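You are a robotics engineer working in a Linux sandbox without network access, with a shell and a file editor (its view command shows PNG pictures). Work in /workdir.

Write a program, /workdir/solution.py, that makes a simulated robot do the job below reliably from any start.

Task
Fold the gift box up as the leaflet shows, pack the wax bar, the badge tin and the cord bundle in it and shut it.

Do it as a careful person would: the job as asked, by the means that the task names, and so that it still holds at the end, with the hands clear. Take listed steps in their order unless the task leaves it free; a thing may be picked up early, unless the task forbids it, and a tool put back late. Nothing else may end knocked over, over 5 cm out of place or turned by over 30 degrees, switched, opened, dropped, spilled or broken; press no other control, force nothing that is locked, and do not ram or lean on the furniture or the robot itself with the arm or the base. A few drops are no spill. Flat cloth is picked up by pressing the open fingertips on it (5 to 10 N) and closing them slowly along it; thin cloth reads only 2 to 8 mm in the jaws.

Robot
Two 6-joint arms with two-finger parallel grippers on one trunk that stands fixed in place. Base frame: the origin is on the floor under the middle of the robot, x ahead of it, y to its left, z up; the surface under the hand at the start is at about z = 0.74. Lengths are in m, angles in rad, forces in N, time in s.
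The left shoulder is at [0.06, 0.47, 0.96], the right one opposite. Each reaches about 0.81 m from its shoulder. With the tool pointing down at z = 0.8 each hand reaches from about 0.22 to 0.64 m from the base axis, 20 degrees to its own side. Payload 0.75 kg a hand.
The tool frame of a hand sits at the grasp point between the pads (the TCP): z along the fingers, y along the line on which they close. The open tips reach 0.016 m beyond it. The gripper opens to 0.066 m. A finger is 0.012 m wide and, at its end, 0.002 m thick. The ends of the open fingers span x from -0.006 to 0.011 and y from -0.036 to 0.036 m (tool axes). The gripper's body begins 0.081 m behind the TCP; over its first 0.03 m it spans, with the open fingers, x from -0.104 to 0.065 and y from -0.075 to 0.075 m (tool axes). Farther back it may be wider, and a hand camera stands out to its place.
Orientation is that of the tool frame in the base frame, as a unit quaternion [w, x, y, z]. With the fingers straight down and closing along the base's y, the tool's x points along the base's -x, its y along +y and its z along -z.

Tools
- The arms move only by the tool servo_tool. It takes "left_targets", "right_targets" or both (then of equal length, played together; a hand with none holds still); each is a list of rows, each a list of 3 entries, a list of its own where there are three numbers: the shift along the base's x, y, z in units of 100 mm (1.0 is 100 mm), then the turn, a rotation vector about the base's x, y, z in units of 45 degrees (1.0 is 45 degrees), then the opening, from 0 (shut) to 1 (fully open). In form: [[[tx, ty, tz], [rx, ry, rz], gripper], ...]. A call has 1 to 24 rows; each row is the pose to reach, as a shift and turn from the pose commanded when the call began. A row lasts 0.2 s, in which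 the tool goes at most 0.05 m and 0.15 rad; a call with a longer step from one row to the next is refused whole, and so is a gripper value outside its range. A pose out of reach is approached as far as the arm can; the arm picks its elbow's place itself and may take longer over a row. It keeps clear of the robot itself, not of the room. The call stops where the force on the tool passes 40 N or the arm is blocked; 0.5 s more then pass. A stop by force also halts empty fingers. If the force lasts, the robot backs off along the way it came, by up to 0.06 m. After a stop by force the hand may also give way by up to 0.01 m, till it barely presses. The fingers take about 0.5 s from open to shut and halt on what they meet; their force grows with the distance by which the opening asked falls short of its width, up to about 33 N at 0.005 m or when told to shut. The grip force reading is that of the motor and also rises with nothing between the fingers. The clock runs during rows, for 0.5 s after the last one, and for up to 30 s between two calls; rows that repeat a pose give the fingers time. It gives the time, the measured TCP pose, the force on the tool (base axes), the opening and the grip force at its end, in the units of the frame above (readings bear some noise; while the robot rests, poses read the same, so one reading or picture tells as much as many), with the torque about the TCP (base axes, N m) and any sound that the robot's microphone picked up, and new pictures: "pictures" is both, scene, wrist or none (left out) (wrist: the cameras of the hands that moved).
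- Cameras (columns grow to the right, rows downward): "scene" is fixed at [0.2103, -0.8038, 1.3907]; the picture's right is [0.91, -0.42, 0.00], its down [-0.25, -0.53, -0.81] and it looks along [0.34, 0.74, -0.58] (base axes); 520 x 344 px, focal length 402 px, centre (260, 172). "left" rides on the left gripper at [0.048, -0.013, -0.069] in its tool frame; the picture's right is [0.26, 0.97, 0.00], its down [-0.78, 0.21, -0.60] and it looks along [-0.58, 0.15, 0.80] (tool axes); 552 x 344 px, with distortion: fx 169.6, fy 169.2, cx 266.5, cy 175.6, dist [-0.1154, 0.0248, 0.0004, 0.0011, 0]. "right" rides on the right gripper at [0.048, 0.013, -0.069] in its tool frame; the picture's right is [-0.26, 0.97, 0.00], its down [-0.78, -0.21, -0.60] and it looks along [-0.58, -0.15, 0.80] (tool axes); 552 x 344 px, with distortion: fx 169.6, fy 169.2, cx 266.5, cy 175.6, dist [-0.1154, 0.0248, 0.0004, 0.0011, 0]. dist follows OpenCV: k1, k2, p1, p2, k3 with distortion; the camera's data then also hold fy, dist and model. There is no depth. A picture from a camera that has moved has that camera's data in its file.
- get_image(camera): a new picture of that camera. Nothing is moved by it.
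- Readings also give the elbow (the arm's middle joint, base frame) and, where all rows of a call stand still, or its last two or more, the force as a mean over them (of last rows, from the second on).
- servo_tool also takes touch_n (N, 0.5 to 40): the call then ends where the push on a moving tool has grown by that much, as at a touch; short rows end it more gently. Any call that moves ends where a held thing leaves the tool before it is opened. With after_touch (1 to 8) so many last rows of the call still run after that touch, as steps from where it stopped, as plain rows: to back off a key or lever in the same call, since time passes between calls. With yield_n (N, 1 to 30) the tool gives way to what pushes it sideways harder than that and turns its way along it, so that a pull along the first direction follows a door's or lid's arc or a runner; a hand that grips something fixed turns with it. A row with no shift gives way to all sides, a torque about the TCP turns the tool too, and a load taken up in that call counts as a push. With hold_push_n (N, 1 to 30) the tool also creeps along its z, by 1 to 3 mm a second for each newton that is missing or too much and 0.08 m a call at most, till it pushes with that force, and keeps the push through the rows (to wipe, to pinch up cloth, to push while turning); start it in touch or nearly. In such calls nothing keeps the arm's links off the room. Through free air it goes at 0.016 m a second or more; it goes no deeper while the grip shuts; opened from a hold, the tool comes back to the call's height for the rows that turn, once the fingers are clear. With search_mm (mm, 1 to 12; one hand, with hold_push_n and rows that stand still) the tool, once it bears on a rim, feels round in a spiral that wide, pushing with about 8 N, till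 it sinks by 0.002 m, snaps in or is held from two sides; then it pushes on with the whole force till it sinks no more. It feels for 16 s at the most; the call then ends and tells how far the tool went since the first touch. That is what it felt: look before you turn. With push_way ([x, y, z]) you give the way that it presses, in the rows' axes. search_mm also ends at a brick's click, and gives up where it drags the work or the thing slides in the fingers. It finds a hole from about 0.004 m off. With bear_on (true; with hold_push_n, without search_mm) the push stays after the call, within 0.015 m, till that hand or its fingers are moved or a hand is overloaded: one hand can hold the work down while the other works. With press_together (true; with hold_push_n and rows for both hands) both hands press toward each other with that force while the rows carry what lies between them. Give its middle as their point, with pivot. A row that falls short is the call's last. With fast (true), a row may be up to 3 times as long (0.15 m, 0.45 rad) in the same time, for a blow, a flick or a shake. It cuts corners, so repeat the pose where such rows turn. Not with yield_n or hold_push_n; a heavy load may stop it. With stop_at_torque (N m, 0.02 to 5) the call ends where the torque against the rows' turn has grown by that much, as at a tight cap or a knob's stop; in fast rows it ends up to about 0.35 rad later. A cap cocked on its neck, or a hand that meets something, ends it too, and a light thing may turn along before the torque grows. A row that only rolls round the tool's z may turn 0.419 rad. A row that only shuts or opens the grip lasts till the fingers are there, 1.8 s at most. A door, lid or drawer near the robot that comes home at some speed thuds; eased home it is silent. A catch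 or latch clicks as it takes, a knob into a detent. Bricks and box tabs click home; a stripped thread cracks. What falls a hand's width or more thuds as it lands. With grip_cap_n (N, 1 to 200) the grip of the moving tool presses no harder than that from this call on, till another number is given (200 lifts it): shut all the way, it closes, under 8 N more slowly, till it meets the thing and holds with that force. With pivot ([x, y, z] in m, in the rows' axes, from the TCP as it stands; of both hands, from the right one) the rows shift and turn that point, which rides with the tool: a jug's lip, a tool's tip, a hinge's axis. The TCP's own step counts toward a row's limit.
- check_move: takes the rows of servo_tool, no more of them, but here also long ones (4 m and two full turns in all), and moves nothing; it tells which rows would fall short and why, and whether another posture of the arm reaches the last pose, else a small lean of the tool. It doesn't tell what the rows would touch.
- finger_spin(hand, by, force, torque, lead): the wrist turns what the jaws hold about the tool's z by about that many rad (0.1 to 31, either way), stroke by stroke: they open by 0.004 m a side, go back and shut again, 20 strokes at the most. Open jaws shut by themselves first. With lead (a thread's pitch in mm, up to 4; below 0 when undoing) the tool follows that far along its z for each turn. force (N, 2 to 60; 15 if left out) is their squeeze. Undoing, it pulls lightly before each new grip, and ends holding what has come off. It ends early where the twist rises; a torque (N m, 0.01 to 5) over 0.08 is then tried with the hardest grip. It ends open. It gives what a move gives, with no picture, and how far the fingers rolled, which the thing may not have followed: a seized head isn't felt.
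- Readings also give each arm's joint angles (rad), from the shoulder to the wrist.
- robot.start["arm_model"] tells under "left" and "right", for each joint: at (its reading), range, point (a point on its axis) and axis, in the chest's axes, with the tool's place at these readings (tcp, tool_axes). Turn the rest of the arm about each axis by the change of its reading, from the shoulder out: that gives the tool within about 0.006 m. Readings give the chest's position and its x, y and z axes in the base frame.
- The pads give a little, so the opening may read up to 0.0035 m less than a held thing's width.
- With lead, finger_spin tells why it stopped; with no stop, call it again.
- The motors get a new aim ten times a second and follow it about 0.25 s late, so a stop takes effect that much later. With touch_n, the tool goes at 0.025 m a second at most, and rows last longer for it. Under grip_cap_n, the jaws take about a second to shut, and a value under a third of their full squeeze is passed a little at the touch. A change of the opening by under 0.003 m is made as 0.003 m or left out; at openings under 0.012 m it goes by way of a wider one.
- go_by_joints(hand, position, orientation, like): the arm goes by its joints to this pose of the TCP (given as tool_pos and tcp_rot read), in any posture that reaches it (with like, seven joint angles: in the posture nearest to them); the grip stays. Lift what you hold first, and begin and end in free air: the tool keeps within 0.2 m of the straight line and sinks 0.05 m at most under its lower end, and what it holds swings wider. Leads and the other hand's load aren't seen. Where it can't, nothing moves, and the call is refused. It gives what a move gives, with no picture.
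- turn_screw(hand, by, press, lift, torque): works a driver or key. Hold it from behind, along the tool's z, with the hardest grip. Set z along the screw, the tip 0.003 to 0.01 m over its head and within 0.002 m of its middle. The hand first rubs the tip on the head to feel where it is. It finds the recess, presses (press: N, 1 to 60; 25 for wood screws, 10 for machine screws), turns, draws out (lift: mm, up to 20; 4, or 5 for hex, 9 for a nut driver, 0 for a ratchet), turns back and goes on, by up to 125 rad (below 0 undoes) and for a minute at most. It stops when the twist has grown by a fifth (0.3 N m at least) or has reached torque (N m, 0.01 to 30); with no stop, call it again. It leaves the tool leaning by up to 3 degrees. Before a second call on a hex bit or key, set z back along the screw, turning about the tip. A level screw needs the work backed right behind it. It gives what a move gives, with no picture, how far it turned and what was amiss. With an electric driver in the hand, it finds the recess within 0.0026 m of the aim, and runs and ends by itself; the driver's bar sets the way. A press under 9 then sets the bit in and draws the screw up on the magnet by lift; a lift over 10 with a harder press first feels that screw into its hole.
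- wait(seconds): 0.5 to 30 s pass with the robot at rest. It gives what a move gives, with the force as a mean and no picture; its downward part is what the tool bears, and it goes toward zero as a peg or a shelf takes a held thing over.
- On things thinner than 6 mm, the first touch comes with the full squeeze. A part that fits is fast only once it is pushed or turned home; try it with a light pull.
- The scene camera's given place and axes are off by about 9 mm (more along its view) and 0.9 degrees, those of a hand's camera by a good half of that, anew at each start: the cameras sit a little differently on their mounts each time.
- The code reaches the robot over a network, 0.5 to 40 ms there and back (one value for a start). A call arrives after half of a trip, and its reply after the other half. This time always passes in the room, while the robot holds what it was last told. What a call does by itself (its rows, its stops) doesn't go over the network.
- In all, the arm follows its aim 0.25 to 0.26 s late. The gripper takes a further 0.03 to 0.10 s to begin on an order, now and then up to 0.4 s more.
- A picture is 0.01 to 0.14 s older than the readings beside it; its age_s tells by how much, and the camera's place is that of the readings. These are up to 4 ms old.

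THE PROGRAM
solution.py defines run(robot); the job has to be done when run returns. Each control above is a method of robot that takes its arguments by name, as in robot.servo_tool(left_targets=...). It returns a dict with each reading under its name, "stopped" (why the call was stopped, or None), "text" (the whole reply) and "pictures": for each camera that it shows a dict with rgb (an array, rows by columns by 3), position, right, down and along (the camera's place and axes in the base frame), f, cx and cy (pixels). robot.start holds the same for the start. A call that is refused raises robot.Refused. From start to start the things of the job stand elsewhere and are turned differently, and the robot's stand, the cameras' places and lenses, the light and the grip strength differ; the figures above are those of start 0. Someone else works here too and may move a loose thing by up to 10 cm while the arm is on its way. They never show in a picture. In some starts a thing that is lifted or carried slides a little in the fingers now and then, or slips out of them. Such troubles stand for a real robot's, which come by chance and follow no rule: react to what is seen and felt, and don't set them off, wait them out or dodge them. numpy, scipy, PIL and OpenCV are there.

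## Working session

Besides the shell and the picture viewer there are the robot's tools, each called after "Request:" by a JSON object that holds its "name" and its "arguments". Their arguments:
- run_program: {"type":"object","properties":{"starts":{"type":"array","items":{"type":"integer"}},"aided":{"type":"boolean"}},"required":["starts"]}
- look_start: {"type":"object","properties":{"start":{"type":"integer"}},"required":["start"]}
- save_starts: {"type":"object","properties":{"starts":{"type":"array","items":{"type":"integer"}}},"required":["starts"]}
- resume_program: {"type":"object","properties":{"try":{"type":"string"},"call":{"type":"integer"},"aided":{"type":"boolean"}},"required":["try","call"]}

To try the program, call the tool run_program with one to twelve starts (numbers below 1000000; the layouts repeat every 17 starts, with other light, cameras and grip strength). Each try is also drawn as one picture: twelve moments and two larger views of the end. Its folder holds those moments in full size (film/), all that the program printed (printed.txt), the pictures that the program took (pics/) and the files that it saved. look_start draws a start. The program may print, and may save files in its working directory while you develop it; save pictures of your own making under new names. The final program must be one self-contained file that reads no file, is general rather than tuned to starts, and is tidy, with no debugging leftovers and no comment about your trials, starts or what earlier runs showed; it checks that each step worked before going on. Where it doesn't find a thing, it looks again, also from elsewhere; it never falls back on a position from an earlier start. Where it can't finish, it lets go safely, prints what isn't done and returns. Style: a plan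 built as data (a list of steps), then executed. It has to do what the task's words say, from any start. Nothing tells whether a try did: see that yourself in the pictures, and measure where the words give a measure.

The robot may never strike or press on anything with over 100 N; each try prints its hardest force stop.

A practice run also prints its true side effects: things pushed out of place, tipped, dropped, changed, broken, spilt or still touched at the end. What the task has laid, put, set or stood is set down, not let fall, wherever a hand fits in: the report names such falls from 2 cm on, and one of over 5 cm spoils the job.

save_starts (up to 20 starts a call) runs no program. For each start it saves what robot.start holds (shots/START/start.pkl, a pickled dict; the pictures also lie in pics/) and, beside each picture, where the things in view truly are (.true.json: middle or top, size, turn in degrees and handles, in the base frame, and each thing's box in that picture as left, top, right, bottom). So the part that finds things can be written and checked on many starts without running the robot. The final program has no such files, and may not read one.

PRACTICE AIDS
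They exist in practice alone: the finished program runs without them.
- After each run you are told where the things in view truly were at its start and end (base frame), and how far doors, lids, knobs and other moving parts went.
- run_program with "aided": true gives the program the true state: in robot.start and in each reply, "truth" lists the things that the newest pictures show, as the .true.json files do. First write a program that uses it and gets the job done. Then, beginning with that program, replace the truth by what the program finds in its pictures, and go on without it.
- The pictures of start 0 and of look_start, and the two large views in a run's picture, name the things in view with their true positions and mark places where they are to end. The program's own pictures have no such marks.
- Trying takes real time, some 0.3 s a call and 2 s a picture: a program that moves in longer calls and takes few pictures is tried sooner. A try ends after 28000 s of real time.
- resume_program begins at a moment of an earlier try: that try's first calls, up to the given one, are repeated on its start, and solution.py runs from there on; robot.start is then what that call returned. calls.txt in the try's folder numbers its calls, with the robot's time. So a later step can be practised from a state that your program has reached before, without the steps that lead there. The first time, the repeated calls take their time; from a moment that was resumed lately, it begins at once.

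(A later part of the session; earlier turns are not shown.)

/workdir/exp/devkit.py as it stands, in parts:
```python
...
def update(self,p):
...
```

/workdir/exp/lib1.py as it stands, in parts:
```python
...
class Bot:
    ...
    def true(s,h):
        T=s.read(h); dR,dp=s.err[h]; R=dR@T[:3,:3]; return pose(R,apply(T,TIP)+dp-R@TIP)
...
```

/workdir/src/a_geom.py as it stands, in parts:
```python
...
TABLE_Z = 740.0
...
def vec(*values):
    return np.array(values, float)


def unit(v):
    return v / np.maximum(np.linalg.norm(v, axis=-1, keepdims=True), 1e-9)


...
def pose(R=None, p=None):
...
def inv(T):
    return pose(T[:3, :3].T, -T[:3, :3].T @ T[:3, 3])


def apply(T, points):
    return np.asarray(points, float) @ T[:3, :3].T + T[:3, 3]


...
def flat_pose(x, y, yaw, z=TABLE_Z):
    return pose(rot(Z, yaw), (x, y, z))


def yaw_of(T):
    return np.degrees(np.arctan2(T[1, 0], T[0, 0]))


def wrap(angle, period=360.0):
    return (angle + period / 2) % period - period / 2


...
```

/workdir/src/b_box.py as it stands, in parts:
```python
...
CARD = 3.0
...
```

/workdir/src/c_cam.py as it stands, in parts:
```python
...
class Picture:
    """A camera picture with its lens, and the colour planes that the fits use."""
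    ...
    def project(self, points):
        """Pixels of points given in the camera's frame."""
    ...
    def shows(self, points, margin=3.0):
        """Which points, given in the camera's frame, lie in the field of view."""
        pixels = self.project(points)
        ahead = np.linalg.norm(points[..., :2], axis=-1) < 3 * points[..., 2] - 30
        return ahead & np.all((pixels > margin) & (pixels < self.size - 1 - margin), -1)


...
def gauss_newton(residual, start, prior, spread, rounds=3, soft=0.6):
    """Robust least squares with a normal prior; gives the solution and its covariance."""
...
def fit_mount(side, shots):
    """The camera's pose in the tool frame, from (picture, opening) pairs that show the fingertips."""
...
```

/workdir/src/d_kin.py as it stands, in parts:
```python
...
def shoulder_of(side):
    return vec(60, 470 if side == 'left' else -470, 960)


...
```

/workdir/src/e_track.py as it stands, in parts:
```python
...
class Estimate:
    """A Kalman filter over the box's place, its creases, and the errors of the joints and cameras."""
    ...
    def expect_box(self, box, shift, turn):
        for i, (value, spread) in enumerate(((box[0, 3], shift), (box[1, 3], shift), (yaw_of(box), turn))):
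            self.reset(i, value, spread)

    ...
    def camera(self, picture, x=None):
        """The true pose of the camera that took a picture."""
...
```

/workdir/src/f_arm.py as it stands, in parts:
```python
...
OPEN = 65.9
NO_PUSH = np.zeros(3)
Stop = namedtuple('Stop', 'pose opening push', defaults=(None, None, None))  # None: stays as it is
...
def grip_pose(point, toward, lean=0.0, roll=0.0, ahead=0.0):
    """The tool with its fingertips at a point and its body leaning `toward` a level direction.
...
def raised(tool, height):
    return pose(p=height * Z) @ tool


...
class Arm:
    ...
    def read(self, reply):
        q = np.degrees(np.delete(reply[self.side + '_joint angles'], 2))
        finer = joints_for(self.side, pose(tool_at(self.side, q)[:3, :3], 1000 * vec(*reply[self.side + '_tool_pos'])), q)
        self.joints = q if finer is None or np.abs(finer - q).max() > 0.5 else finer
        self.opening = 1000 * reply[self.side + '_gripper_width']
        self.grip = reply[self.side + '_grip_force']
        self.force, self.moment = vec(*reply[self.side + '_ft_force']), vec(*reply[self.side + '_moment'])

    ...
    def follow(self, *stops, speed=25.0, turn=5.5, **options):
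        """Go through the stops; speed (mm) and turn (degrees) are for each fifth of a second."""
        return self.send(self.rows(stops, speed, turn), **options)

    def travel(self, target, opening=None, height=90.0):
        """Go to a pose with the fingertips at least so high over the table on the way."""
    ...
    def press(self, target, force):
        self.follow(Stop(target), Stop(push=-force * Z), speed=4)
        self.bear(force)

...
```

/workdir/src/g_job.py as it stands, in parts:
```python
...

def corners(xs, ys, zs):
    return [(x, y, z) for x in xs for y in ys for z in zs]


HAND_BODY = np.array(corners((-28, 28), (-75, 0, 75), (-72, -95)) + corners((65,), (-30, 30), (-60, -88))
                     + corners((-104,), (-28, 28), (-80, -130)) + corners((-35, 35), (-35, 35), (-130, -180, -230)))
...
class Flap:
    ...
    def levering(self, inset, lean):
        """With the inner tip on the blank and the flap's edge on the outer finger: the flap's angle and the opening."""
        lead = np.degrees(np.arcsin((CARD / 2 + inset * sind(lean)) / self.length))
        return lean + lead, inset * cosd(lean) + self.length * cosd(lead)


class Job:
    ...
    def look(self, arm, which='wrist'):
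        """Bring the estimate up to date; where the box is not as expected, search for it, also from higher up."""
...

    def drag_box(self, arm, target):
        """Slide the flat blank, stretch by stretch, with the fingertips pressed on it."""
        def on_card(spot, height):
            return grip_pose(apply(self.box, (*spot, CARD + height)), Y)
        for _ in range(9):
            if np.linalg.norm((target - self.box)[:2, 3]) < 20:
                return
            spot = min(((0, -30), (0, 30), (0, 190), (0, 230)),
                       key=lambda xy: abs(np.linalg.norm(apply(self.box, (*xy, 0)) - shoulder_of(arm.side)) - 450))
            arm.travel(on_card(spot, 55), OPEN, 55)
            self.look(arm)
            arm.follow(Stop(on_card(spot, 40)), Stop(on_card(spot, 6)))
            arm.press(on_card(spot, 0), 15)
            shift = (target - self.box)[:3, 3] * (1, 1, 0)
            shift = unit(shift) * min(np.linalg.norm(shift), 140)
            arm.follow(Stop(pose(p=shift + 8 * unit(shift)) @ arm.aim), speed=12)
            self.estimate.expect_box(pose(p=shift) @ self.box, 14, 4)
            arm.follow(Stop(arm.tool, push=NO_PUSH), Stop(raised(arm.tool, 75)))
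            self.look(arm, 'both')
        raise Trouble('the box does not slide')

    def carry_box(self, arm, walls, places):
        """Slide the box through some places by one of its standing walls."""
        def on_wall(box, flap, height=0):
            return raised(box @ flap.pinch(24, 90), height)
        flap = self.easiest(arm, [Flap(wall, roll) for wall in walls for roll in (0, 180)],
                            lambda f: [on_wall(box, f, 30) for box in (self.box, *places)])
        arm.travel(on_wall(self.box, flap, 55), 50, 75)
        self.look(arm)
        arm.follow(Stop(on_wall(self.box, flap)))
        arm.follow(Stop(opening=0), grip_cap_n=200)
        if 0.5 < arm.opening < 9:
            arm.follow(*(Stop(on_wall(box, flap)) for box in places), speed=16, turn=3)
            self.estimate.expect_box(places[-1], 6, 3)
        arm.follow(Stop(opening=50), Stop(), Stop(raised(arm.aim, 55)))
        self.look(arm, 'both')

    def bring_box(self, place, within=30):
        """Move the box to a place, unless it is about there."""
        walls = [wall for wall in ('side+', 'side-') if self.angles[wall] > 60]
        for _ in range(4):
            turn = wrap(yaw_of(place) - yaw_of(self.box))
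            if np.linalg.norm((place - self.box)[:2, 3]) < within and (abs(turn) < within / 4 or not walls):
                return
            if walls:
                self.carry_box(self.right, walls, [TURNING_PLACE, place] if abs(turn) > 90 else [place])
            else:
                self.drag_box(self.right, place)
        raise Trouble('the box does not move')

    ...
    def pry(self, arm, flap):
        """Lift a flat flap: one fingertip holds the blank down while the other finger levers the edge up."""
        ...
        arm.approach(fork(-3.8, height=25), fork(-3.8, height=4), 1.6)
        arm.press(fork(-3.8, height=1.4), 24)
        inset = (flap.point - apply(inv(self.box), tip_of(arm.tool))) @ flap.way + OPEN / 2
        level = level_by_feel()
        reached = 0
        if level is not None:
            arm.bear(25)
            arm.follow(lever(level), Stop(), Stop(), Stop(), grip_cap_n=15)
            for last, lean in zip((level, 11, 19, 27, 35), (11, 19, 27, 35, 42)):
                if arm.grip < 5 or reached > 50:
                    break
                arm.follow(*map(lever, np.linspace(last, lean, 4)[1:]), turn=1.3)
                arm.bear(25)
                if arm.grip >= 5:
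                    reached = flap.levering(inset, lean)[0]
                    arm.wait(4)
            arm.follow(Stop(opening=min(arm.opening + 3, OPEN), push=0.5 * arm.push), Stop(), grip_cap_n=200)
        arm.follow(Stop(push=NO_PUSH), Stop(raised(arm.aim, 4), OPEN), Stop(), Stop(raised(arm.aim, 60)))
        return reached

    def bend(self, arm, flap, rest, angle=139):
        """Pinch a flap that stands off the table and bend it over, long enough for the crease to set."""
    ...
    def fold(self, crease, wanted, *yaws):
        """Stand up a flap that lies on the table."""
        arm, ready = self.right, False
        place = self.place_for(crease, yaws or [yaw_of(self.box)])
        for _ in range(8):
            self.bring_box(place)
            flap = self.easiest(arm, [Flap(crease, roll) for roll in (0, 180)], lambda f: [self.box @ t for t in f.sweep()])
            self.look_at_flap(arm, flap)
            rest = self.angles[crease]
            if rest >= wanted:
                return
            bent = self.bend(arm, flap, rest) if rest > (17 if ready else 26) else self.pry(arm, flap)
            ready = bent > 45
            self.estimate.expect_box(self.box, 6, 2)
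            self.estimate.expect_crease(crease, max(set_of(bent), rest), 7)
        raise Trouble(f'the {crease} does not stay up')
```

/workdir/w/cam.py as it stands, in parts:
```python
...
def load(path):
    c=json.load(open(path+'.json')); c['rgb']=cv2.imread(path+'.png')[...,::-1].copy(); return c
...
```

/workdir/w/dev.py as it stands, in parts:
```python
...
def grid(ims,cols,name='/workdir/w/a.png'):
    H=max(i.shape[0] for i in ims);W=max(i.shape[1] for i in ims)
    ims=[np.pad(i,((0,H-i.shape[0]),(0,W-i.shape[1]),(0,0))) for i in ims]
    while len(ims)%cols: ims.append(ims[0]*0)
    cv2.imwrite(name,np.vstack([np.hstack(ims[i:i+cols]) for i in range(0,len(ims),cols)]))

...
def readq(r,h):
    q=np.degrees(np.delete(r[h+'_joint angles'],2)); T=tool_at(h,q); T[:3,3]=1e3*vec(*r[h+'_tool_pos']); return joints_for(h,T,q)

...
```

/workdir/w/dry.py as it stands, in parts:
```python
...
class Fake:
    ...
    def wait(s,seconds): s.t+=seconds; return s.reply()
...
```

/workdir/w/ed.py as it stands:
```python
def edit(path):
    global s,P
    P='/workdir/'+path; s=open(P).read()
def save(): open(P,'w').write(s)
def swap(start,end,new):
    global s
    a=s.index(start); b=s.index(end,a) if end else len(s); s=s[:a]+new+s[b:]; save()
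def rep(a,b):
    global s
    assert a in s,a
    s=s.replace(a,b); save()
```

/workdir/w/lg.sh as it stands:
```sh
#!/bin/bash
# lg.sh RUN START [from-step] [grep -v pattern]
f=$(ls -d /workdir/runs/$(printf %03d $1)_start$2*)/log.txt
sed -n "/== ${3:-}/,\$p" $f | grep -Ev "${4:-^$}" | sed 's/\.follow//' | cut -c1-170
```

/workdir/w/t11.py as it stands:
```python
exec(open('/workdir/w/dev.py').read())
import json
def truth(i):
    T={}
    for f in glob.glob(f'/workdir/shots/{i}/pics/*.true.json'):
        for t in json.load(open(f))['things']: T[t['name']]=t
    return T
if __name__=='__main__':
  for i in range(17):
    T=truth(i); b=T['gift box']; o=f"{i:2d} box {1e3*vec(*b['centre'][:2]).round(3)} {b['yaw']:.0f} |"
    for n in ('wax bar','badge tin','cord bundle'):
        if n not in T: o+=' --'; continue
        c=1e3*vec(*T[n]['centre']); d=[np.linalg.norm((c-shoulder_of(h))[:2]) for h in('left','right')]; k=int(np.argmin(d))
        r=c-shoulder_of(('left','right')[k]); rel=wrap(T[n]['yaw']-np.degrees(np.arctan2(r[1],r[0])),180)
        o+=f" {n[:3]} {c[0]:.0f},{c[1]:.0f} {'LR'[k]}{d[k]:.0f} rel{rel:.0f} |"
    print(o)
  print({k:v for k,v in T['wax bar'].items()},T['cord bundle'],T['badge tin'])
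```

```bash
cd /workdir && w/lg.sh 28 7 side1 'look_at_flap|approach|wait|press|level_by|bear' | sed -n 1,52p
```

```text
== side1 at call 3
#4 12s drag_box.travel r [1 -31 60] L0 e[1.3 -1.1 1.8] F[-1 -1 2] w66.0/0 | 390,-269,163 
#5 look r 109/9/5 moved[-2.1  0.6  0.2] err[ 1.7 -0.   0. ] 
#6 14s drag_box r [-0 -28 9] L0 e[-0.3 1.5 0.3] F[-1 0 1] w66.0/0 | 390,-269,163 
#8 17s drag_box r [-68 -17 2] L1 e[16.2 -11.5 -0.9] F[11 0 19] w66.0/0 | 445,-294,159 
#9 19s drag_box r [9 -38 73] L1 e[0.5 1.7 -3.7] F[-1 -0 -4] w66.0/0 | 445,-295,159 
#10 look s 273/5/3 moved[-9.3 16.4 -4.5] err[ 3.8 -1.2 -0.5] 
#10 look r 115/6/0 moved[-1.9  0.3  0.1] err[ 1.9 -0.9 -0.4] 
#11 21s drag_box.travel r [-2 31 56] L0 e[-1.7 1.2 -1.5] F[-5 -3 -3] w66.0/0 | 445,-295,159 
#12 look r 104/6/0 moved[ 0.  -0.3  0. ] err[ 1.9 -1.2 -0.4] 
#13 23s drag_box r [0 32 9] L0 e[0.2 1.9 0.0] F[-0 -0 3] w66.0/0 | 445,-295,159 
#15 26s drag_box r [-9 36 2] L1 e[14.1 -10.1 -0.8] F[9 -1 17] w65.3/0 | 453,-300,160 
#16 28s drag_box r [9 25 77] L1 e[1.2 0.1 -0.1] F[0 0 -3] w66.0/0 | 452,-300,159 
#17 look s 265/5/1 moved[-3.5 10.1  0.4] err[ 2.6 -2.5  0. ] 
#17 look r 124/5/1 moved[-1.  -0.2  0.1] err[ 1.6 -2.7  0.1] 
#19 look r 133/2/2 moved[-1.   0.1 -0. ] err[ 0.6 -2.6  0.1] 
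#20 35s pry r [98 1 11] L4 e[0.5 1.1 0.3] F[-1 -0 2] w66.0/0 | 452,-300,159 
#21 look r 116/2/1 moved[-0.6  0.2  0. ] err[-0.  -2.4  0.1] 
#31 48s pry r [96 2 1] L2 e[0.2 1.8 -0.3] F[5 4 23] w61.9/15 | 452,-300,160 
#32 52s pry r [95 2 9] L11 e[-0.5 2.2 -0.8] F[4 4 26] w61.2/16 | 452,-300,160 s+=17
#34 59s pry r [93 2 12] L19 e[-0.8 2.3 -1.3] F[8 6 25] w60.0/15 | 452,-300,160 s+=26
#36 66s pry r [94 2 15] L27 e[1.7 1.9 -2.8] F[10 7 26] w54.7/11 | 453,-300,160 s+=33
#38 73s pry r [92 2 18] L35 e[2.9 1.8 -3.6] F[11 7 25] w52.8/10 | 453,-300,160 s+=41
#40 79s pry r [89 1 19] L41 e[0.0 0.0 0.0] F[-2 -1 5] w46.6/0 | 456,-301,159 s+=20 stopped in row 6 (right hand): the held thing left the tool; the commanded pose is now 
#45 84s pry r [86 0 18] L40 e[-3.5 -1.2 -0.6] F[6 2 7] w46.1/0 | 460,-301,159 
#46 86s pry r [83 -3 84] L40 e[-6.2 -3.8 5.7] F[-2 -2 -3] w65.8/0 | 465,-302,159 
#49 look r 131/6/5 moved[12.4 -1.2 -0.7] err[-0.7 -1.6 -0.7] s+=20(20)
#50 91s pry r [97 1 12] L4 e[-0.7 1.4 1.0] F[-1 -0 2] w65.8/0 | 465,-302,159 
#51 look r 110/2/0 moved[0.  0.4 0. ] err[-0.6 -1.2 -0.6] 
#58 99s pry r [94 2 1] L2 e[-2.2 2.2 -0.1] F[5 4 24] w57.1/16 | 465,-302,159 
#59 102s pry r [93 2 8] L10 e[-2.6 2.5 -1.6] F[4 4 22] w54.5/7 | 465,-302,159 s+=37
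#61 109s pry r [91 2 11] L18 e[-2.8 2.4 -2.8] F[4 4 22] w53.0/3 | 465,-302,159 s+=47
#63 111s pry r [93 2 12] L19 e[-1.1 2.3 -1.9] F[6 4 12] w55.7/0 | 465,-301,159 s+=23
#64 113s pry r [91 1 73] L19 e[-3.1 1.0 -1.1] F[0 -0 -3] w65.8/0 | 469,-301,158 
#66 look r 129/6/0 moved[ 3.2  0.6 -0.3] err[-1.4 -1.6  0. ] s+=22(23)
#67 117s pry r [97 2 12] L4 e[-0.3 2.1 1.4] F[-1 -1 2] w65.8/0 | 469,-301,158 
#68 look r 109/4/0 moved[-0.   0.2  0. ] err[-1.4 -1.4  0.1] 
#76 127s pry r [94 2 1] L3 e[-2.1 1.6 -0.3] F[2 3 24] w55.7/15 | 468,-301,159 
#77 130s pry r [93 2 8] L11 e[-2.4 2.2 -1.6] F[5 5 23] w53.0/7 | 468,-301,159 s+=39
#79 137s pry r [92 2 11] L18 e[-2.8 1.8 -2.7] F[5 6 21] w51.6/3 | 468,-301,159 s+=49
#81 139s pry r [95 1 12] L19 e[0.1 1.2 -1.5] F[5 4 16] w56.6/5 | 470,-301,158 s+=24
#82 141s pry r [90 0 74] L19 e[-4.8 0.1 0.4] F[-0 0 -4] w65.5/0 | 474,-302,158 
#84 look r 125/8/1 moved[ 5.3 -0.2 -0.4] err[-1.1 -0.7 -0.3] s+=23(24)
#85 145s pry r [98 2 10] L3 e[0.9 2.1 -0.5] F[-2 -1 3] w65.5/0 | 474,-302,158 
#86 look r 105/5/0 moved[-0.2 -0.1 -0. ] err[-1.4 -0.8 -0.4] 
#94 155s pry r [94 0 1] L2 e[-2.6 0.3 -0.2] F[4 3 19] w55.0/12 | 473,-301,158 
#95 158s pry r [92 0 8] L11 e[-3.4 0.3 -1.4] F[4 5 19] w52.8/5 | 473,-301,158 s+=42
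#98 165s pry r [90 1 11] L18 e[-4.0 0.5 -2.9] F[6 7 23] w51.1/0 | 473,-301,158 s+=52
#99 166s pry r [92 0 12] L19 e[-2.4 0.3 -1.9] F[5 4 11] w54.0/0 | 473,-301,158 s+=47
#100 168s pry r [91 -2 74] L19 e[-3.2 -1.7 0.2] F[-0 -0 -3] w66.0/0 | 478,-302,158 s+=25
#102 look r 123/10/0 moved[ 3.6 -0.3 -0.2] err[-1.8 -1.2 -0.6] s+=24(25)
#103 172s pry r [98 2 10] L4 e[0.9 2.4 -1.0] F[-1 -0 1] w66.0/0 | 478,-302,158 
```

```bash
cd /workdir && python3 - <<'Q'
exec(open('w/ed.py').read())
edit('src/g_job.py')
rep("zip((level, 11, 19, 27, 35), (11, 19, 27, 35, 42))","zip((level, 11, 19, 27), (11, 19, 27, 35))")
rep("if arm.grip < 5 or reached > 50:","if arm.grip < 5:")
rep("""                    reached = flap.levering(inset, lean)[0]
                    arm.wait(4)""","""                    reached = flap.levering(inset, lean)[0]
                    arm.wait(8 if lean == 35 else 3)""")
rep("""        arm, ready = self.right, False
""","""        arm, bent = self.right, 1
""")
rep("""            bent = self.bend(arm, flap, rest) if rest > (17 if ready else 26) else self.pry(arm, flap)
            ready = bent > 45
""","""            bent = self.bend(arm, flap, rest) if rest > (18 if bent else 30) else self.pry(arm, flap)
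""")
swap("    def drag_box(self","    def carry_box",'''    def drag_box(self, arm, target):
        """Slide the flat blank a stretch toward a place, with the fingertips pressed on it."""
        def on_card(height):
            return grip_pose(apply(self.box, (*spot, CARD + height)), Y)
        spot = min(((0, -30), (0, 30), (0, 190), (0, 230)),
                   key=lambda xy: abs(np.linalg.norm(apply(self.box, (*xy, 0)) - shoulder_of(arm.side)) - 450))
        arm.travel(on_card(55), OPEN, 55)
        self.look(arm)
        arm.follow(Stop(on_card(40)), Stop(on_card(6)))
        arm.press(on_card(0), 15)
        shift = (target - self.box)[:3, 3] * (1, 1, 0)
        shift = unit(shift) * min(np.linalg.norm(shift), 140)
        arm.follow(Stop(pose(p=shift + 15 * unit(shift)) @ arm.aim), speed=12)
        self.estimate.expect_box(pose(p=shift) @ self.box, 14, 4)
        arm.follow(Stop(arm.tool, push=NO_PUSH), Stop(raised(arm.tool, 75)))
        self.look(arm, 'both')

''')
rep("""        for _ in range(4):
            turn = wrap""","""        for _ in range(10):
            turn = wrap""")
rep("def bring_box(self, place, within=30)","def bring_box(self, place, within=35)")
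Q
cat > w/t21.py <<'Q'
exec(open('/workdir/w/t11.py').read().split("if __name__")[0])
ims=[]
for i in (0,3,5,8,11,13):
    row=[]
    for cam in ('scene','left','right'):
        im=cv2.imread(f'/workdir/shots/{i}/pics/000_{cam}.png')
        for t in json.load(open(f'/workdir/shots/{i}/pics/000_{cam}.true.json'))['things']:
            if t['name'] in('wax bar','badge tin','cord bundle') and len(row)<8:
                l,tp,r,b=t['box']; cx,cy=(l+r)//2,(tp+b)//2; p=np.pad(im,((30,30),(30,30),(0,0)))
                row.append(cv2.resize(p[cy+6:cy+54,cx+6:cx+54],None,fx=3,fy=3,interpolation=cv2.INTER_CUBIC))
    while len(row)<8: row.append(row[0]*0)
    ims+=row
grid(ims,8)
Q
python3 w/t21.py
```

```text
Traceback (most recent call last):
  File "/workdir/w/t21.py", line 9, in <module>
    l,tp,r,b=t['box']; cx,cy=(l+r)//2,(tp+b)//2; p=np.pad(im,((30,30),(30,30),(0,0)))
             ~^^^^^^^
KeyError: 'box'
```

View /workdir/w/a.png

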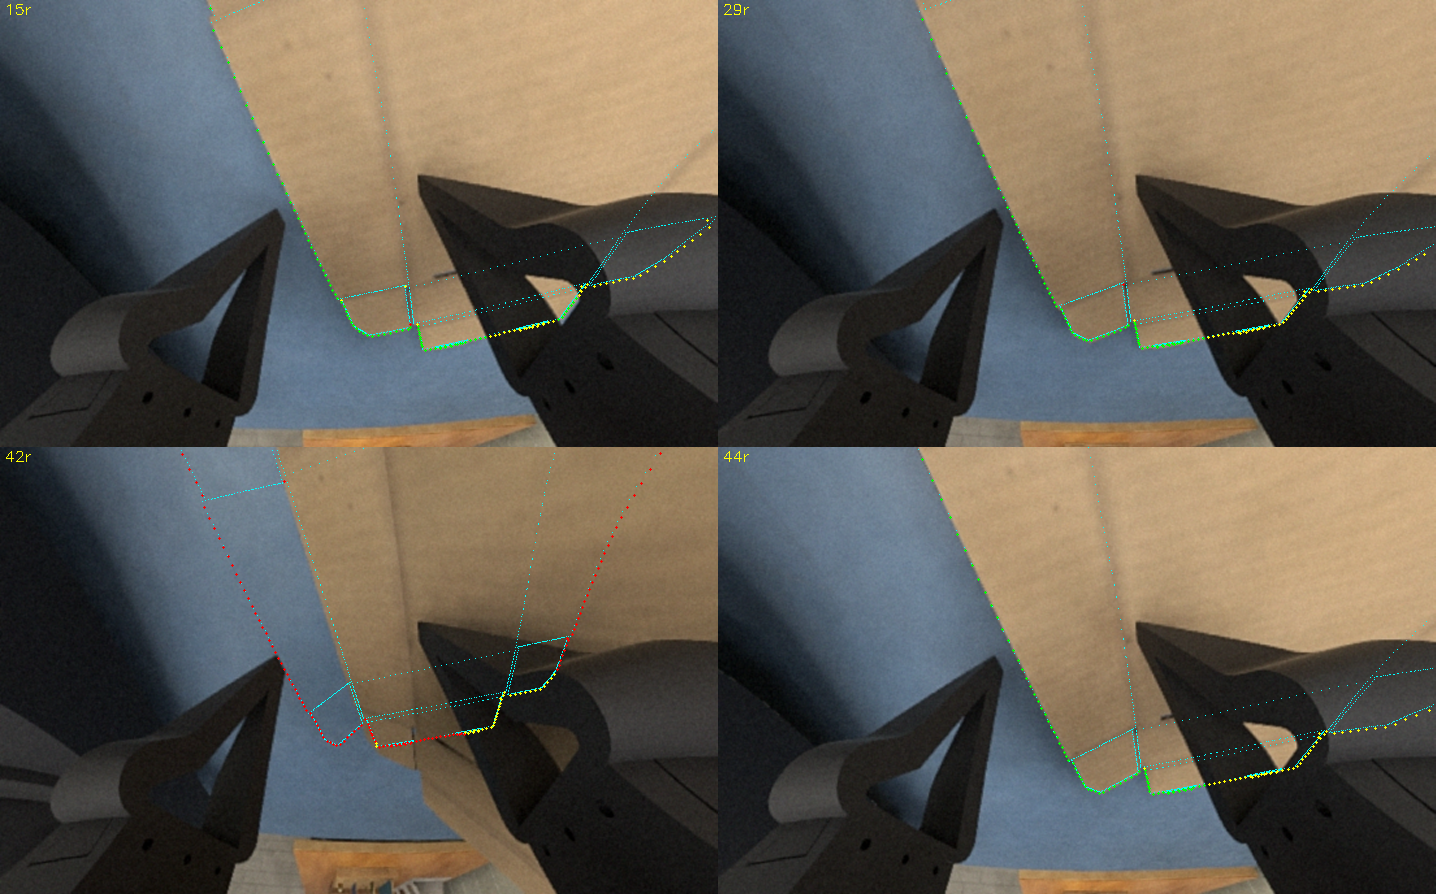

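```bash
cd /workdir && sed -i "s/and len(row)<8:/and 'box' in t and len(row)<8:/" w/t21.py && python3 w/t21.py && python3 w/t11.py | head -17
```

```text
Traceback (most recent call last):
  File "/workdir/w/t21.py", line 10, in <module>
    row.append(cv2.resize(p[cy+6:cy+54,cx+6:cx+54],None,fx=3,fy=3,interpolation=cv2.INTER_CUBIC))
               ~~~~~~~~~~^^^^^^^^^^^^^^^^^^^^^^^^^^^^^^^^^^^^^^^^^^^^^^^^^^^^^^^^^^^^^^^^^^^^^^^
cv2.error: OpenCV(4.12.0) /io/opencv/modules/imgproc/src/resize.cpp:4208: error: (-215:Assertion failed) !ssize.empty() in function 'resize'
```

View /workdir/w/a.png

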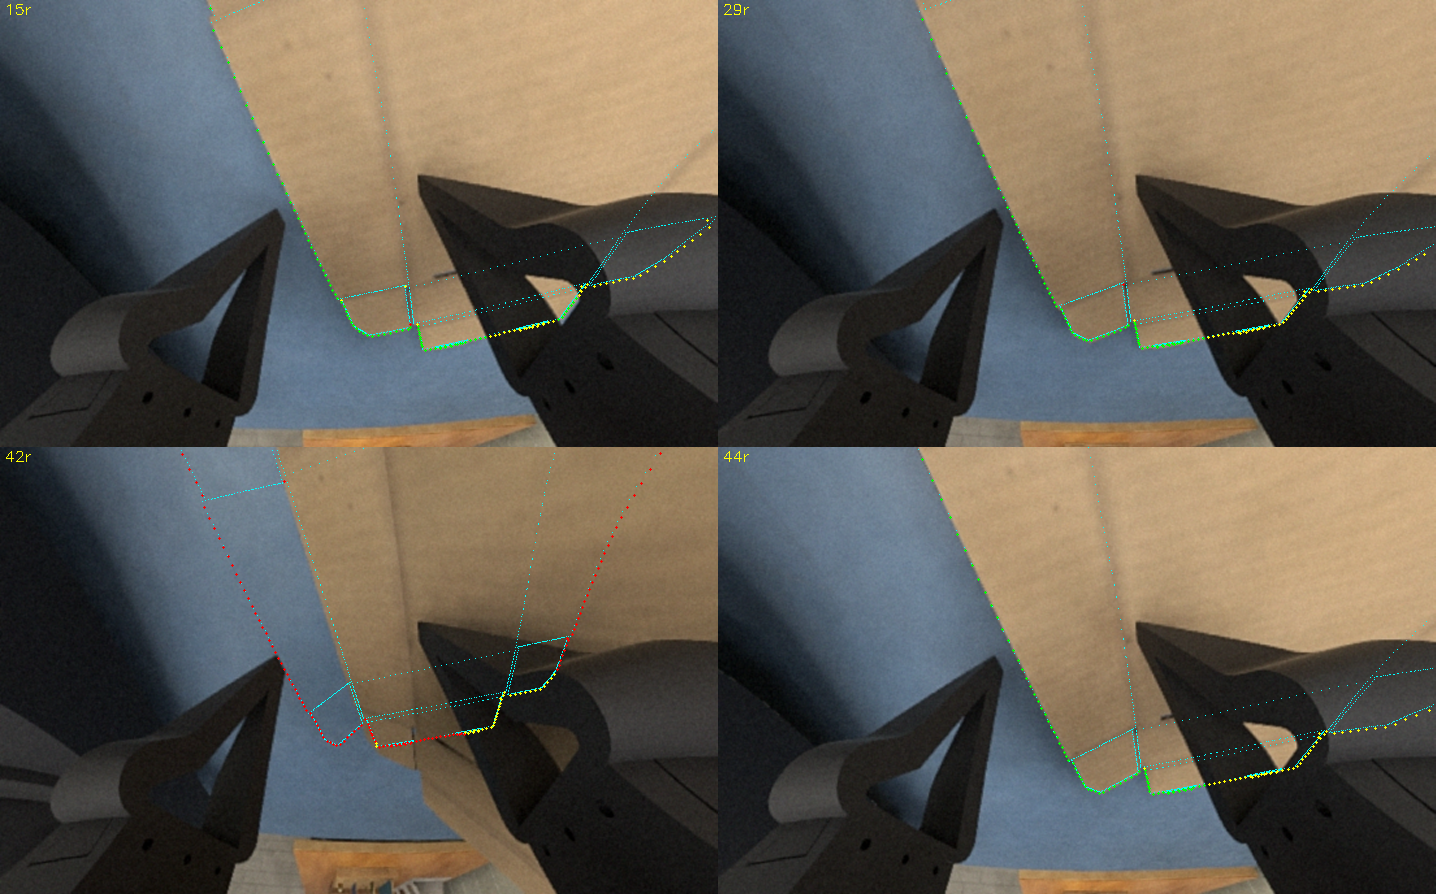

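```bash
cd /workdir && sed -i "s/p\[cy+6:cy+54,cx+6:cx+54\]/cv2.getRectSubPix(im,(48,48),(float(cx),float(cy)))/; s/and len(row)<8:/and 0<t['box'][0]<500 and 0<t['box'][1]<330 and len(row)<8:/" w/t21.py && python3 w/t21.py && python3 w/t11.py | head -17
```

```text
 0 box [ 423. -214.] 26 | wax 605,78 L671 rel-74 | bad 432,215 L451 rel-21 | cor 718,209 L708 rel-79 |
 1 box [ 537. -285.] -167 | wax 542,15 L663 rel-23 | bad 385,133 L468 rel-13 | cor 522,120 L580 rel36 |
 2 box [399. -73.] 178 | wax 434,276 L421 rel28 | bad 579,126 L623 rel72 | cor 547,277 L524 rel-67 |
 3 box [ 429. -108.] -167 | wax 587,271 L563 rel-83 | bad 638,165 L654 rel39 | cor 559,81 L633 rel19 |
 4 box [ 466. -209.] 177 | wax 666,118 L701 rel-51 | bad 520,55 L620 rel-88 | cor 564,171 L586 rel-13 |
 5 box [433. -45.] -159 | wax 582,168 L603 rel-43 | bad 663,242 L645 rel-4 | cor 347,214 L385 rel-11 |
 6 box [ 464. -199.] -162 | wax 600,45 L687 rel80 | bad 470,78 L567 rel35 | cor 649,-109 R691 rel81 |
 7 box [ 390. -269.] 163 | wax 559,59 L646 rel-22 | bad 614,-123 R654 rel-6 | cor 511,-57 R612 rel-48 |
 8 box [ 432. -255.] -142 | wax 440,-23 R587 rel12 | bad 435,163 L485 rel81 | cor 596,-75 R666 rel-54 |
 9 box [ 499. -245.] -159 | wax 531,146 L572 rel69 | bad 584,-17 R693 rel-2 | cor 458,37 L588 rel56 |
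10 box [ 435. -277.] -168 | wax 387,12 L563 rel74 | bad 344,137 L438 rel25 | cor 433,237 L440 rel-8 |
11 box [ 427. -321.] -170 | wax 546,4 L673 rel53 | bad 409,-71 R530 rel16 | cor 619,93 L674 rel-30 |
12 box [ 346. -157.] 150 | wax 614,215 L610 rel85 | bad 580,65 L659 rel-35 | cor 472,221 L481 rel-44 |
13 box [445. -93.] 144 | wax 514,246 L506 rel-62 | bad 352,265 L357 rel-10 | cor 679,251 L657 rel-42 |
14 box [ 511. -243.] 39 | wax 534,239 L527 rel87 | bad 410,98 L511 rel-45 | cor 634,75 L697 rel71 |
15 box [ 495. -318.] 154 | wax 409,-106 R504 rel30 | bad 557,117 L610 rel41 | cor 549,-11 R671 rel67 |
16 box [ 506. -274.] -151 | wax 426,28 L574 rel-55 | bad 591,-29 R690 rel10 | cor 471,211 L486 rel39 |
```

View /workdir/w/a.png

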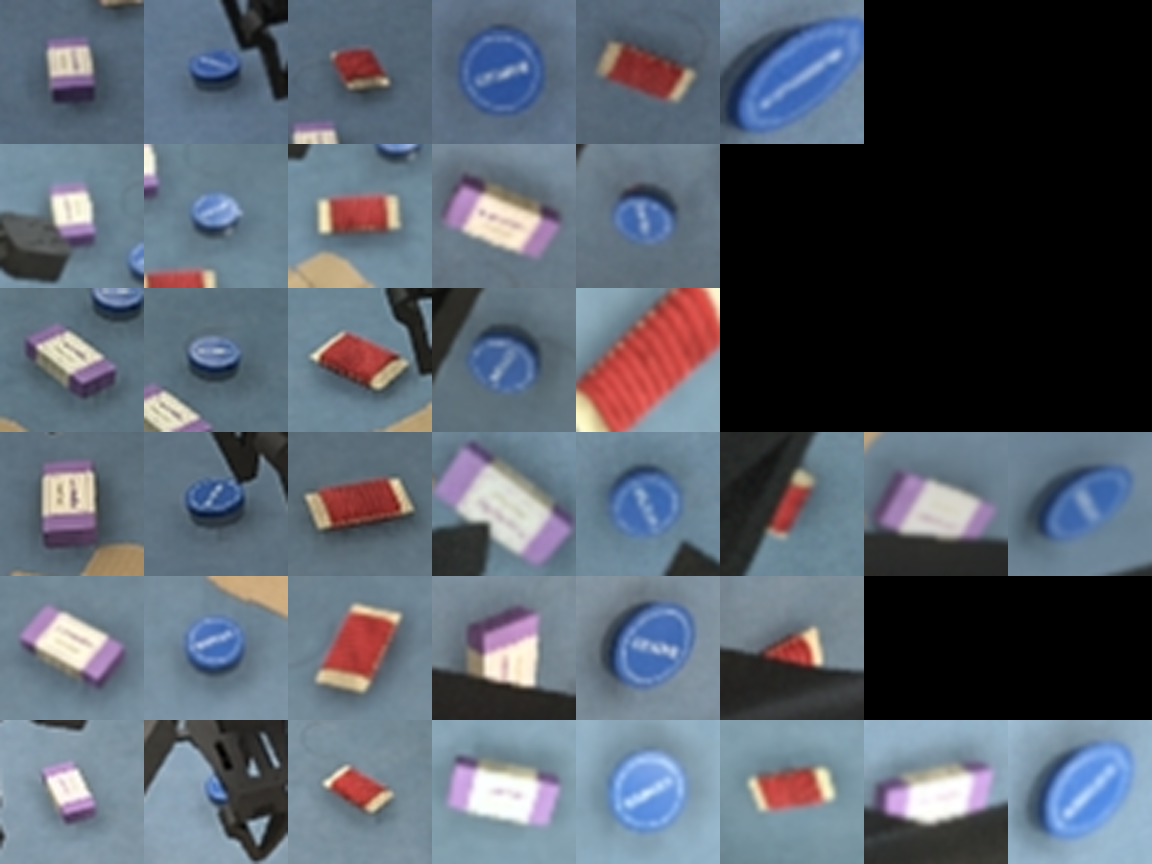

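```bash
cd /workdir && cat > w/t22.py <<'Q'
exec(open('/workdir/w/t11.py').read().split("if __name__")[0])
# chroma of the marks and of the table around
for i in range(0,17,2):
    st=pickle.load(open(f'/workdir/shots/{i}/start.pkl','rb'))
    for cam in ('scene','left','right'):
        p=Picture(cam,st['pictures'][cam]); L=np.log(p.colour); rg,bg=L[...,0]-L[...,1],L[...,2]-L[...,1]; o=f'{i:2d} {cam[0]}'
        t=p.table>.9; o+=f' table {np.median(rg[t]):.2f} {np.median(bg[t]):.2f}/{np.percentile(bg[t],97):.2f} card {np.median(rg[p.card>.9]):.2f}'
        for t in json.load(open(f'/workdir/shots/{i}/pics/000_{cam}.true.json'))['things']:
            if t['name'] in('wax bar','badge tin','cord bundle') and 'box' in t and 0<t['box'][0]<500 and 0<t['box'][1]<330:
                l,tp,r,b=t['box']; a,c=rg[tp:b,l:r].ravel(),bg[tp:b,l:r].ravel(); s={'w':np.minimum(a+.2,c),'b':c-a,'c':a-c}[t['name'][0]]; k=s>=np.percentile(s,88)
                o+=f" | {t['name'][:3]} {np.median(a[k]):.2f} {np.median(c[k]):.2f}"
        print(o)
Q
python3 w/t22.py
```

```text
 0 s table -0.17 0.17/0.19 card 0.16 | wax 0.22 0.47 | bad -0.40 0.52 | cor 1.00 0.03
 0 l table -0.17 0.20/0.22 card 0.07 | bad -0.52 0.63 | cor 0.97 0.04
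 0 r table -0.19 0.19/0.23 card 0.14 | bad -0.49 0.58
 2 s table -0.18 0.16/0.19 card 0.15 | wax 0.23 0.42 | bad -0.37 0.51 | cor 0.99 -0.00
 2 l table -0.18 0.19/0.21 card 0.14 | wax 0.22 0.42 | bad -0.35 0.52 | cor 1.00 0.03
 2 r table -0.18 0.19/0.21 card 0.13 | wax 0.19 0.42
 4 s table -0.19 0.15/0.16 card 0.15 | wax 0.22 0.37 | bad -0.52 0.55 | cor 1.04 0.00
 4 l table -0.17 0.19/0.20 card 0.14 | wax 0.19 0.37 | bad -0.22 0.31 | cor 0.96 0.04
 4 r table -0.18 0.18/0.20 card 0.10 | bad -0.25 0.34 | cor 0.89 0.03
 6 s table -0.18 0.16/0.18 card 0.09 | wax 0.20 0.39 | bad -0.34 0.43 | cor 0.92 0.01
 6 l table -0.17 0.17/0.20 card 0.13 | wax 0.22 0.39 | bad -0.24 0.38 | cor 0.84 0.02
 6 r table -0.17 0.18/0.20 card 0.14 | wax 0.20 0.40 | bad -0.45 0.54 | cor 0.84 0.02
 8 s table -0.19 0.18/0.21 card 0.14 | wax 0.25 0.44 | bad -0.47 0.57 | cor 0.97 0.02
 8 l table -0.15 0.18/0.20 card 0.15 | wax 0.21 0.39 | bad -0.41 0.55 | cor 0.98 0.05
 8 r table -0.15 0.18/0.20 card 0.14 | wax 0.21 0.39 | bad -0.46 0.55
10 s table -0.19 0.17/0.19 card 0.13 | wax 0.20 0.44 | bad -0.43 0.53 | cor 0.90 0.02
10 l table -0.17 0.18/0.21 card 0.15 | wax 0.21 0.39 | bad -0.44 0.56 | cor 0.96 0.05
10 r table -0.17 0.17/0.19 card 0.15
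12 s table -0.18 0.16/0.20 card 0.13 | wax 0.20 0.41 | bad -0.31 0.43 | cor 0.95 0.03
12 l table -0.18 0.21/0.24 card 0.15 | wax 0.21 0.43 | cor 1.01 0.07
12 r table -0.18 0.18/0.21 card 0.15 | cor 0.99 0.04
14 s table -0.18 0.13/0.16 card 0.06 | wax 0.20 0.33 | bad -0.24 0.31 | cor 0.97 -0.04
14 l table -0.21 0.23/0.24 card 0.18
14 r table -0.19 0.19/0.23 card 0.13 | wax 0.19 0.41 | bad -0.52 0.58
16 s table -0.17 0.16/0.18 card 0.10 | wax 0.20 0.46 | bad -0.35 0.44 | cor 0.91 0.02
16 l table -0.16 0.18/0.20 card 0.12 | wax 0.22 0.41 | bad -0.29 0.42 | cor 1.02 0.03
16 r table -0.17 0.18/0.22 card 0.15 | wax 0.20 0.39
```

```bash
cd /workdir && cat > src/e_zitems.py <<'Q'


# ---------------------------------------------------------------- the things to pack

def corners(xs, ys, zs):
    return [(x, y, z) for x in xs for y in ys for z in zs]


def ring(count):
    angles = np.arange(count) * 2 * np.pi / count
    return np.c_[np.cos(angles), np.sin(angles)]


class Item:
    """A thing to pack, known by a colour; `hull` spans its part of that colour, with x along its length."""

    def __init__(self, name, length, width, hull, shows):
        self.name, self.length, self.width, self.hull, self.shows = name, length, width, np.array(hull, float), shows

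    def patch(self, picture, camera):
        """The pixels of the largest patch of this colour on the table, or None."""
        red, _, blue = np.moveaxis(np.log(picture.colour / picture.colour[..., 1:2]), -1, 0)
        cast = np.median((blue - red)[picture.table > 0.9]) if picture.table.max() > 0.9 else 0.35
        mask = self.shows(red, blue, cast) & (picture.value > 45)
        pixels = np.argwhere(cv2.morphologyEx(mask.astype(np.uint8), cv2.MORPH_OPEN, np.ones((2, 2))))[:, ::-1] - 0.5
        if len(pixels) < 12:
            return None
        rays = picture.rays(pixels) @ camera[:3, :3].T
        depth = (TABLE_Z + 15 - camera[2, 3]) / np.minimum(rays[:, 2], -1e-3)
        spots = (camera[:3, 3] + depth[:, None] * rays)[:, :2]
        on_table = np.all((spots > (170, -650)) & (spots < (800, 450)), 1)
        area = on_table * (depth / picture.focal[0]) ** 2
        some = spots[::len(spots) // 200 + 1]
        near = np.linalg.norm(some[:, None] - spots, axis=2) < self.length
        chosen = near[np.argmax(near @ area)] & on_table
        if area[chosen].sum() < 150 or chosen.sum() < 12:
            return None
        return pixels[chosen], spots[chosen].mean(0)

    def locate(self, picture, camera, floor=TABLE_Z):
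        """The thing's pose from one picture and by how many mm its outline misses, or None."""
        patch = self.patch(picture, camera)
        if patch is None:
            return None
        pixels, middle = patch
        ways = ring(24).T
        reach = np.max(pixels @ ways, 0) + 0.4
        pixel = np.linalg.norm(camera[:3, 3] - (*middle, floor)) / picture.focal[0]

        def residual(x):
            return np.max(picture.project(apply(inv(camera) @ flat_pose(*x, floor), self.hull)) @ ways, 0) - reach
        starts = [vec(*middle, yaw) for yaw in (0, 45, 90, 135)]
        fits = [gauss_newton(residual, x, x, vec(50, 50, 90), 6, 3.0)[0] for x in starts]
        best = min(fits, key=lambda x: np.abs(residual(x)).mean())
        return flat_pose(*best, floor), np.abs(residual(best)).mean() * pixel


BAR = Item('wax bar', 85, 40, corners((-42.5, 42.5), (-20, 20), (0, 19)),
           lambda red, blue, cast: (red > 0.02) & (blue > 0.22))
TIN = Item('badge tin', 51, 50, [(*(25 * way), z) for way in ring(24) for z in (12, 19)],
           lambda red, blue, cast: (red < -0.1) & (blue - red > cast + 0.14))
CORD = Item('cord bundle', 80, 45, corners((-28, 28), (-22.5, 22.5), (6, 12)) + corners((-28, 28), (-17, 17), (1, 17)),
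            lambda red, blue, cast: red > 0.45)
ITEMS = (BAR, TIN, CORD)
Q
python3 - <<'Q'
exec(open('/workdir/w/ed.py').read())
edit('src/g_job.py')
swap("def corners(xs","HAND_BODY","")
Q
cat > w/t23.py <<'Q'
exec(open('/workdir/w/t11.py').read().split("if __name__")[0])
for i in map(int,sys.argv[1:]):
    st=pickle.load(open(f'/workdir/shots/{i}/start.pkl','rb')); T=truth(i)
    pics=[Picture(n,st['pictures'][n],readq(st,n) if n!='scene' else None) for n in('scene','right','left')]
    est=Estimate({p.name:fit_mount(p.name,[(p,65.9)])[0] for p in pics[1:]}); b=T['gift box']
    est.expect_box(flat_pose(b['centre'][0]*1e3,b['centre'][1]*1e3,b['yaw']),15,5); [est.update(p) for p in pics]
    o=f'{i:2d}'
    for it in ITEMS:
        o+=' | '+it.name[:3]
        for p in pics:
            r=it.locate(p,est.camera(p))
            if r is None: continue
            t=T[it.name]; d=r[0][:2,3]-1e3*vec(*t['centre'][:2])
            o+=f" {p.name[0]}:{np.linalg.norm(d):.0f}"+(f",{wrap(yaw_of(r[0])-t['yaw'],180):.0f}°" if it is not TIN else '')+f"({r[1]:.1f})"
    print(o)
Q
time python3 w/t23.py $(seq 0 16)
```

```text
 0 | wax s:8,1°(2.5) | bad s:4(2.0) r:9(2.9) l:8(2.6) | cor s:14,-10°(4.7) l:18,0°(2.2)
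 1 | wax s:1,-6°(2.2) r:31,-72°(30.0) l:52,-64°(22.5) | bad s:7(1.0) r:2(3.5) l:3(2.2) | cor s:1,87°(4.3) r:3,5°(4.0) l:3,3°(3.9)
 2 | wax s:10,-0°(1.7) r:12,5°(3.0) l:10,-1°(1.4) | bad s:6(1.4) l:8(2.9) | cor s:10,-0°(1.9) l:11,-2°(1.9)
 3 | wax s:2,2°(4.7) l:6,-2°(2.6) | bad s:9(3.2) l:8(1.8) | cor s:2,-4°(3.5)
 4 | wax s:5,0°(1.5) l:19,3°(3.0) | bad s:5(2.4) | cor s:5,0°(2.0) r:4,90°(18.9) l:15,2°(4.1)
 5 | wax s:1,-2°(1.8) | bad s:10(1.9) l:9(1.9) | cor s:3,-8°(3.4) r:2,2°(3.8)
 6 | wax s:5,8°(2.5) r:7,-0°(5.8) l:12,-1°(1.2) | bad s:7(2.1) r:3(3.3) l:2(0.9) | cor s:7,-18°(4.6) r:33,-18°(16.0) l:25,45°(17.2)
 7 | wax s:11,-7°(2.5) l:10,3°(2.5) | bad s:15(1.3) r:13(4.4) l:24(12.4) | cor s:10,-90°(3.8) l:14,-2°(6.6)
 8 | wax s:7,-0°(1.9) r:9,2°(3.0) l:7,1°(1.6) | bad s:9(1.7) r:9(5.5) l:7(2.8) | cor s:7,-8°(2.4) l:23,15°(12.3)
 9 | wax s:55,42°(19.0) r:6,1°(3.8) l:8,-1°(2.4) | bad s:20(9.6) r:5(5.7) | cor s:6,-5°(3.7) r:6,6°(4.1) l:7,80°(13.1)
10 | wax s:12,3°(2.2) r:12,3°(3.3) l:11,-1°(1.2) | bad s:13(1.9) l:10(3.1) | cor s:12,8°(3.1) l:12,-2°(3.6)
11 | wax s:1,-0°(2.1) r:11,13°(22.6) | bad s:3(3.0) r:3(3.1) | cor s:0,5°(3.4) r:14,-82°(23.6)
12 | wax s:13,-0°(4.7) l:11,-1°(1.1) | bad s:13(2.2) l:525(18.7) | cor s:8,-14°(5.7) r:6,0°(4.4) l:7,-2°(2.2)
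13 | wax s:8,-1°(3.5) r:2,-14°(5.1) l:7,0°(2.0) | bad s:11(7.9) r:5(3.4) l:4(2.3) | cor s:8,34°(5.5) l:11,-7°(3.3)
14 | wax s:1,-0°(2.1) r:7,-6°(4.6) l:42,86°(41.7) | bad s:11(2.4) r:2(2.4) | cor s:1,6°(3.6)
15 | wax s:6,0°(2.6) r:3,-0°(2.4) l:2,1°(1.0) | bad s:14(3.7) r:4(3.0) l:6(2.3) | cor s:5,-10°(4.1) r:1,7°(4.2) l:3,-2°(3.0)
16 | wax s:15,0°(3.8) r:13,-3°(4.2) l:13,-1°(1.2) | bad s:16(1.5) l:30(10.9) | cor s:13,71°(4.8) r:53,35°(52.4) l:15,1°(2.5)
real	0m11.834s
user	0m20.107s
sys	0m0.186s
```

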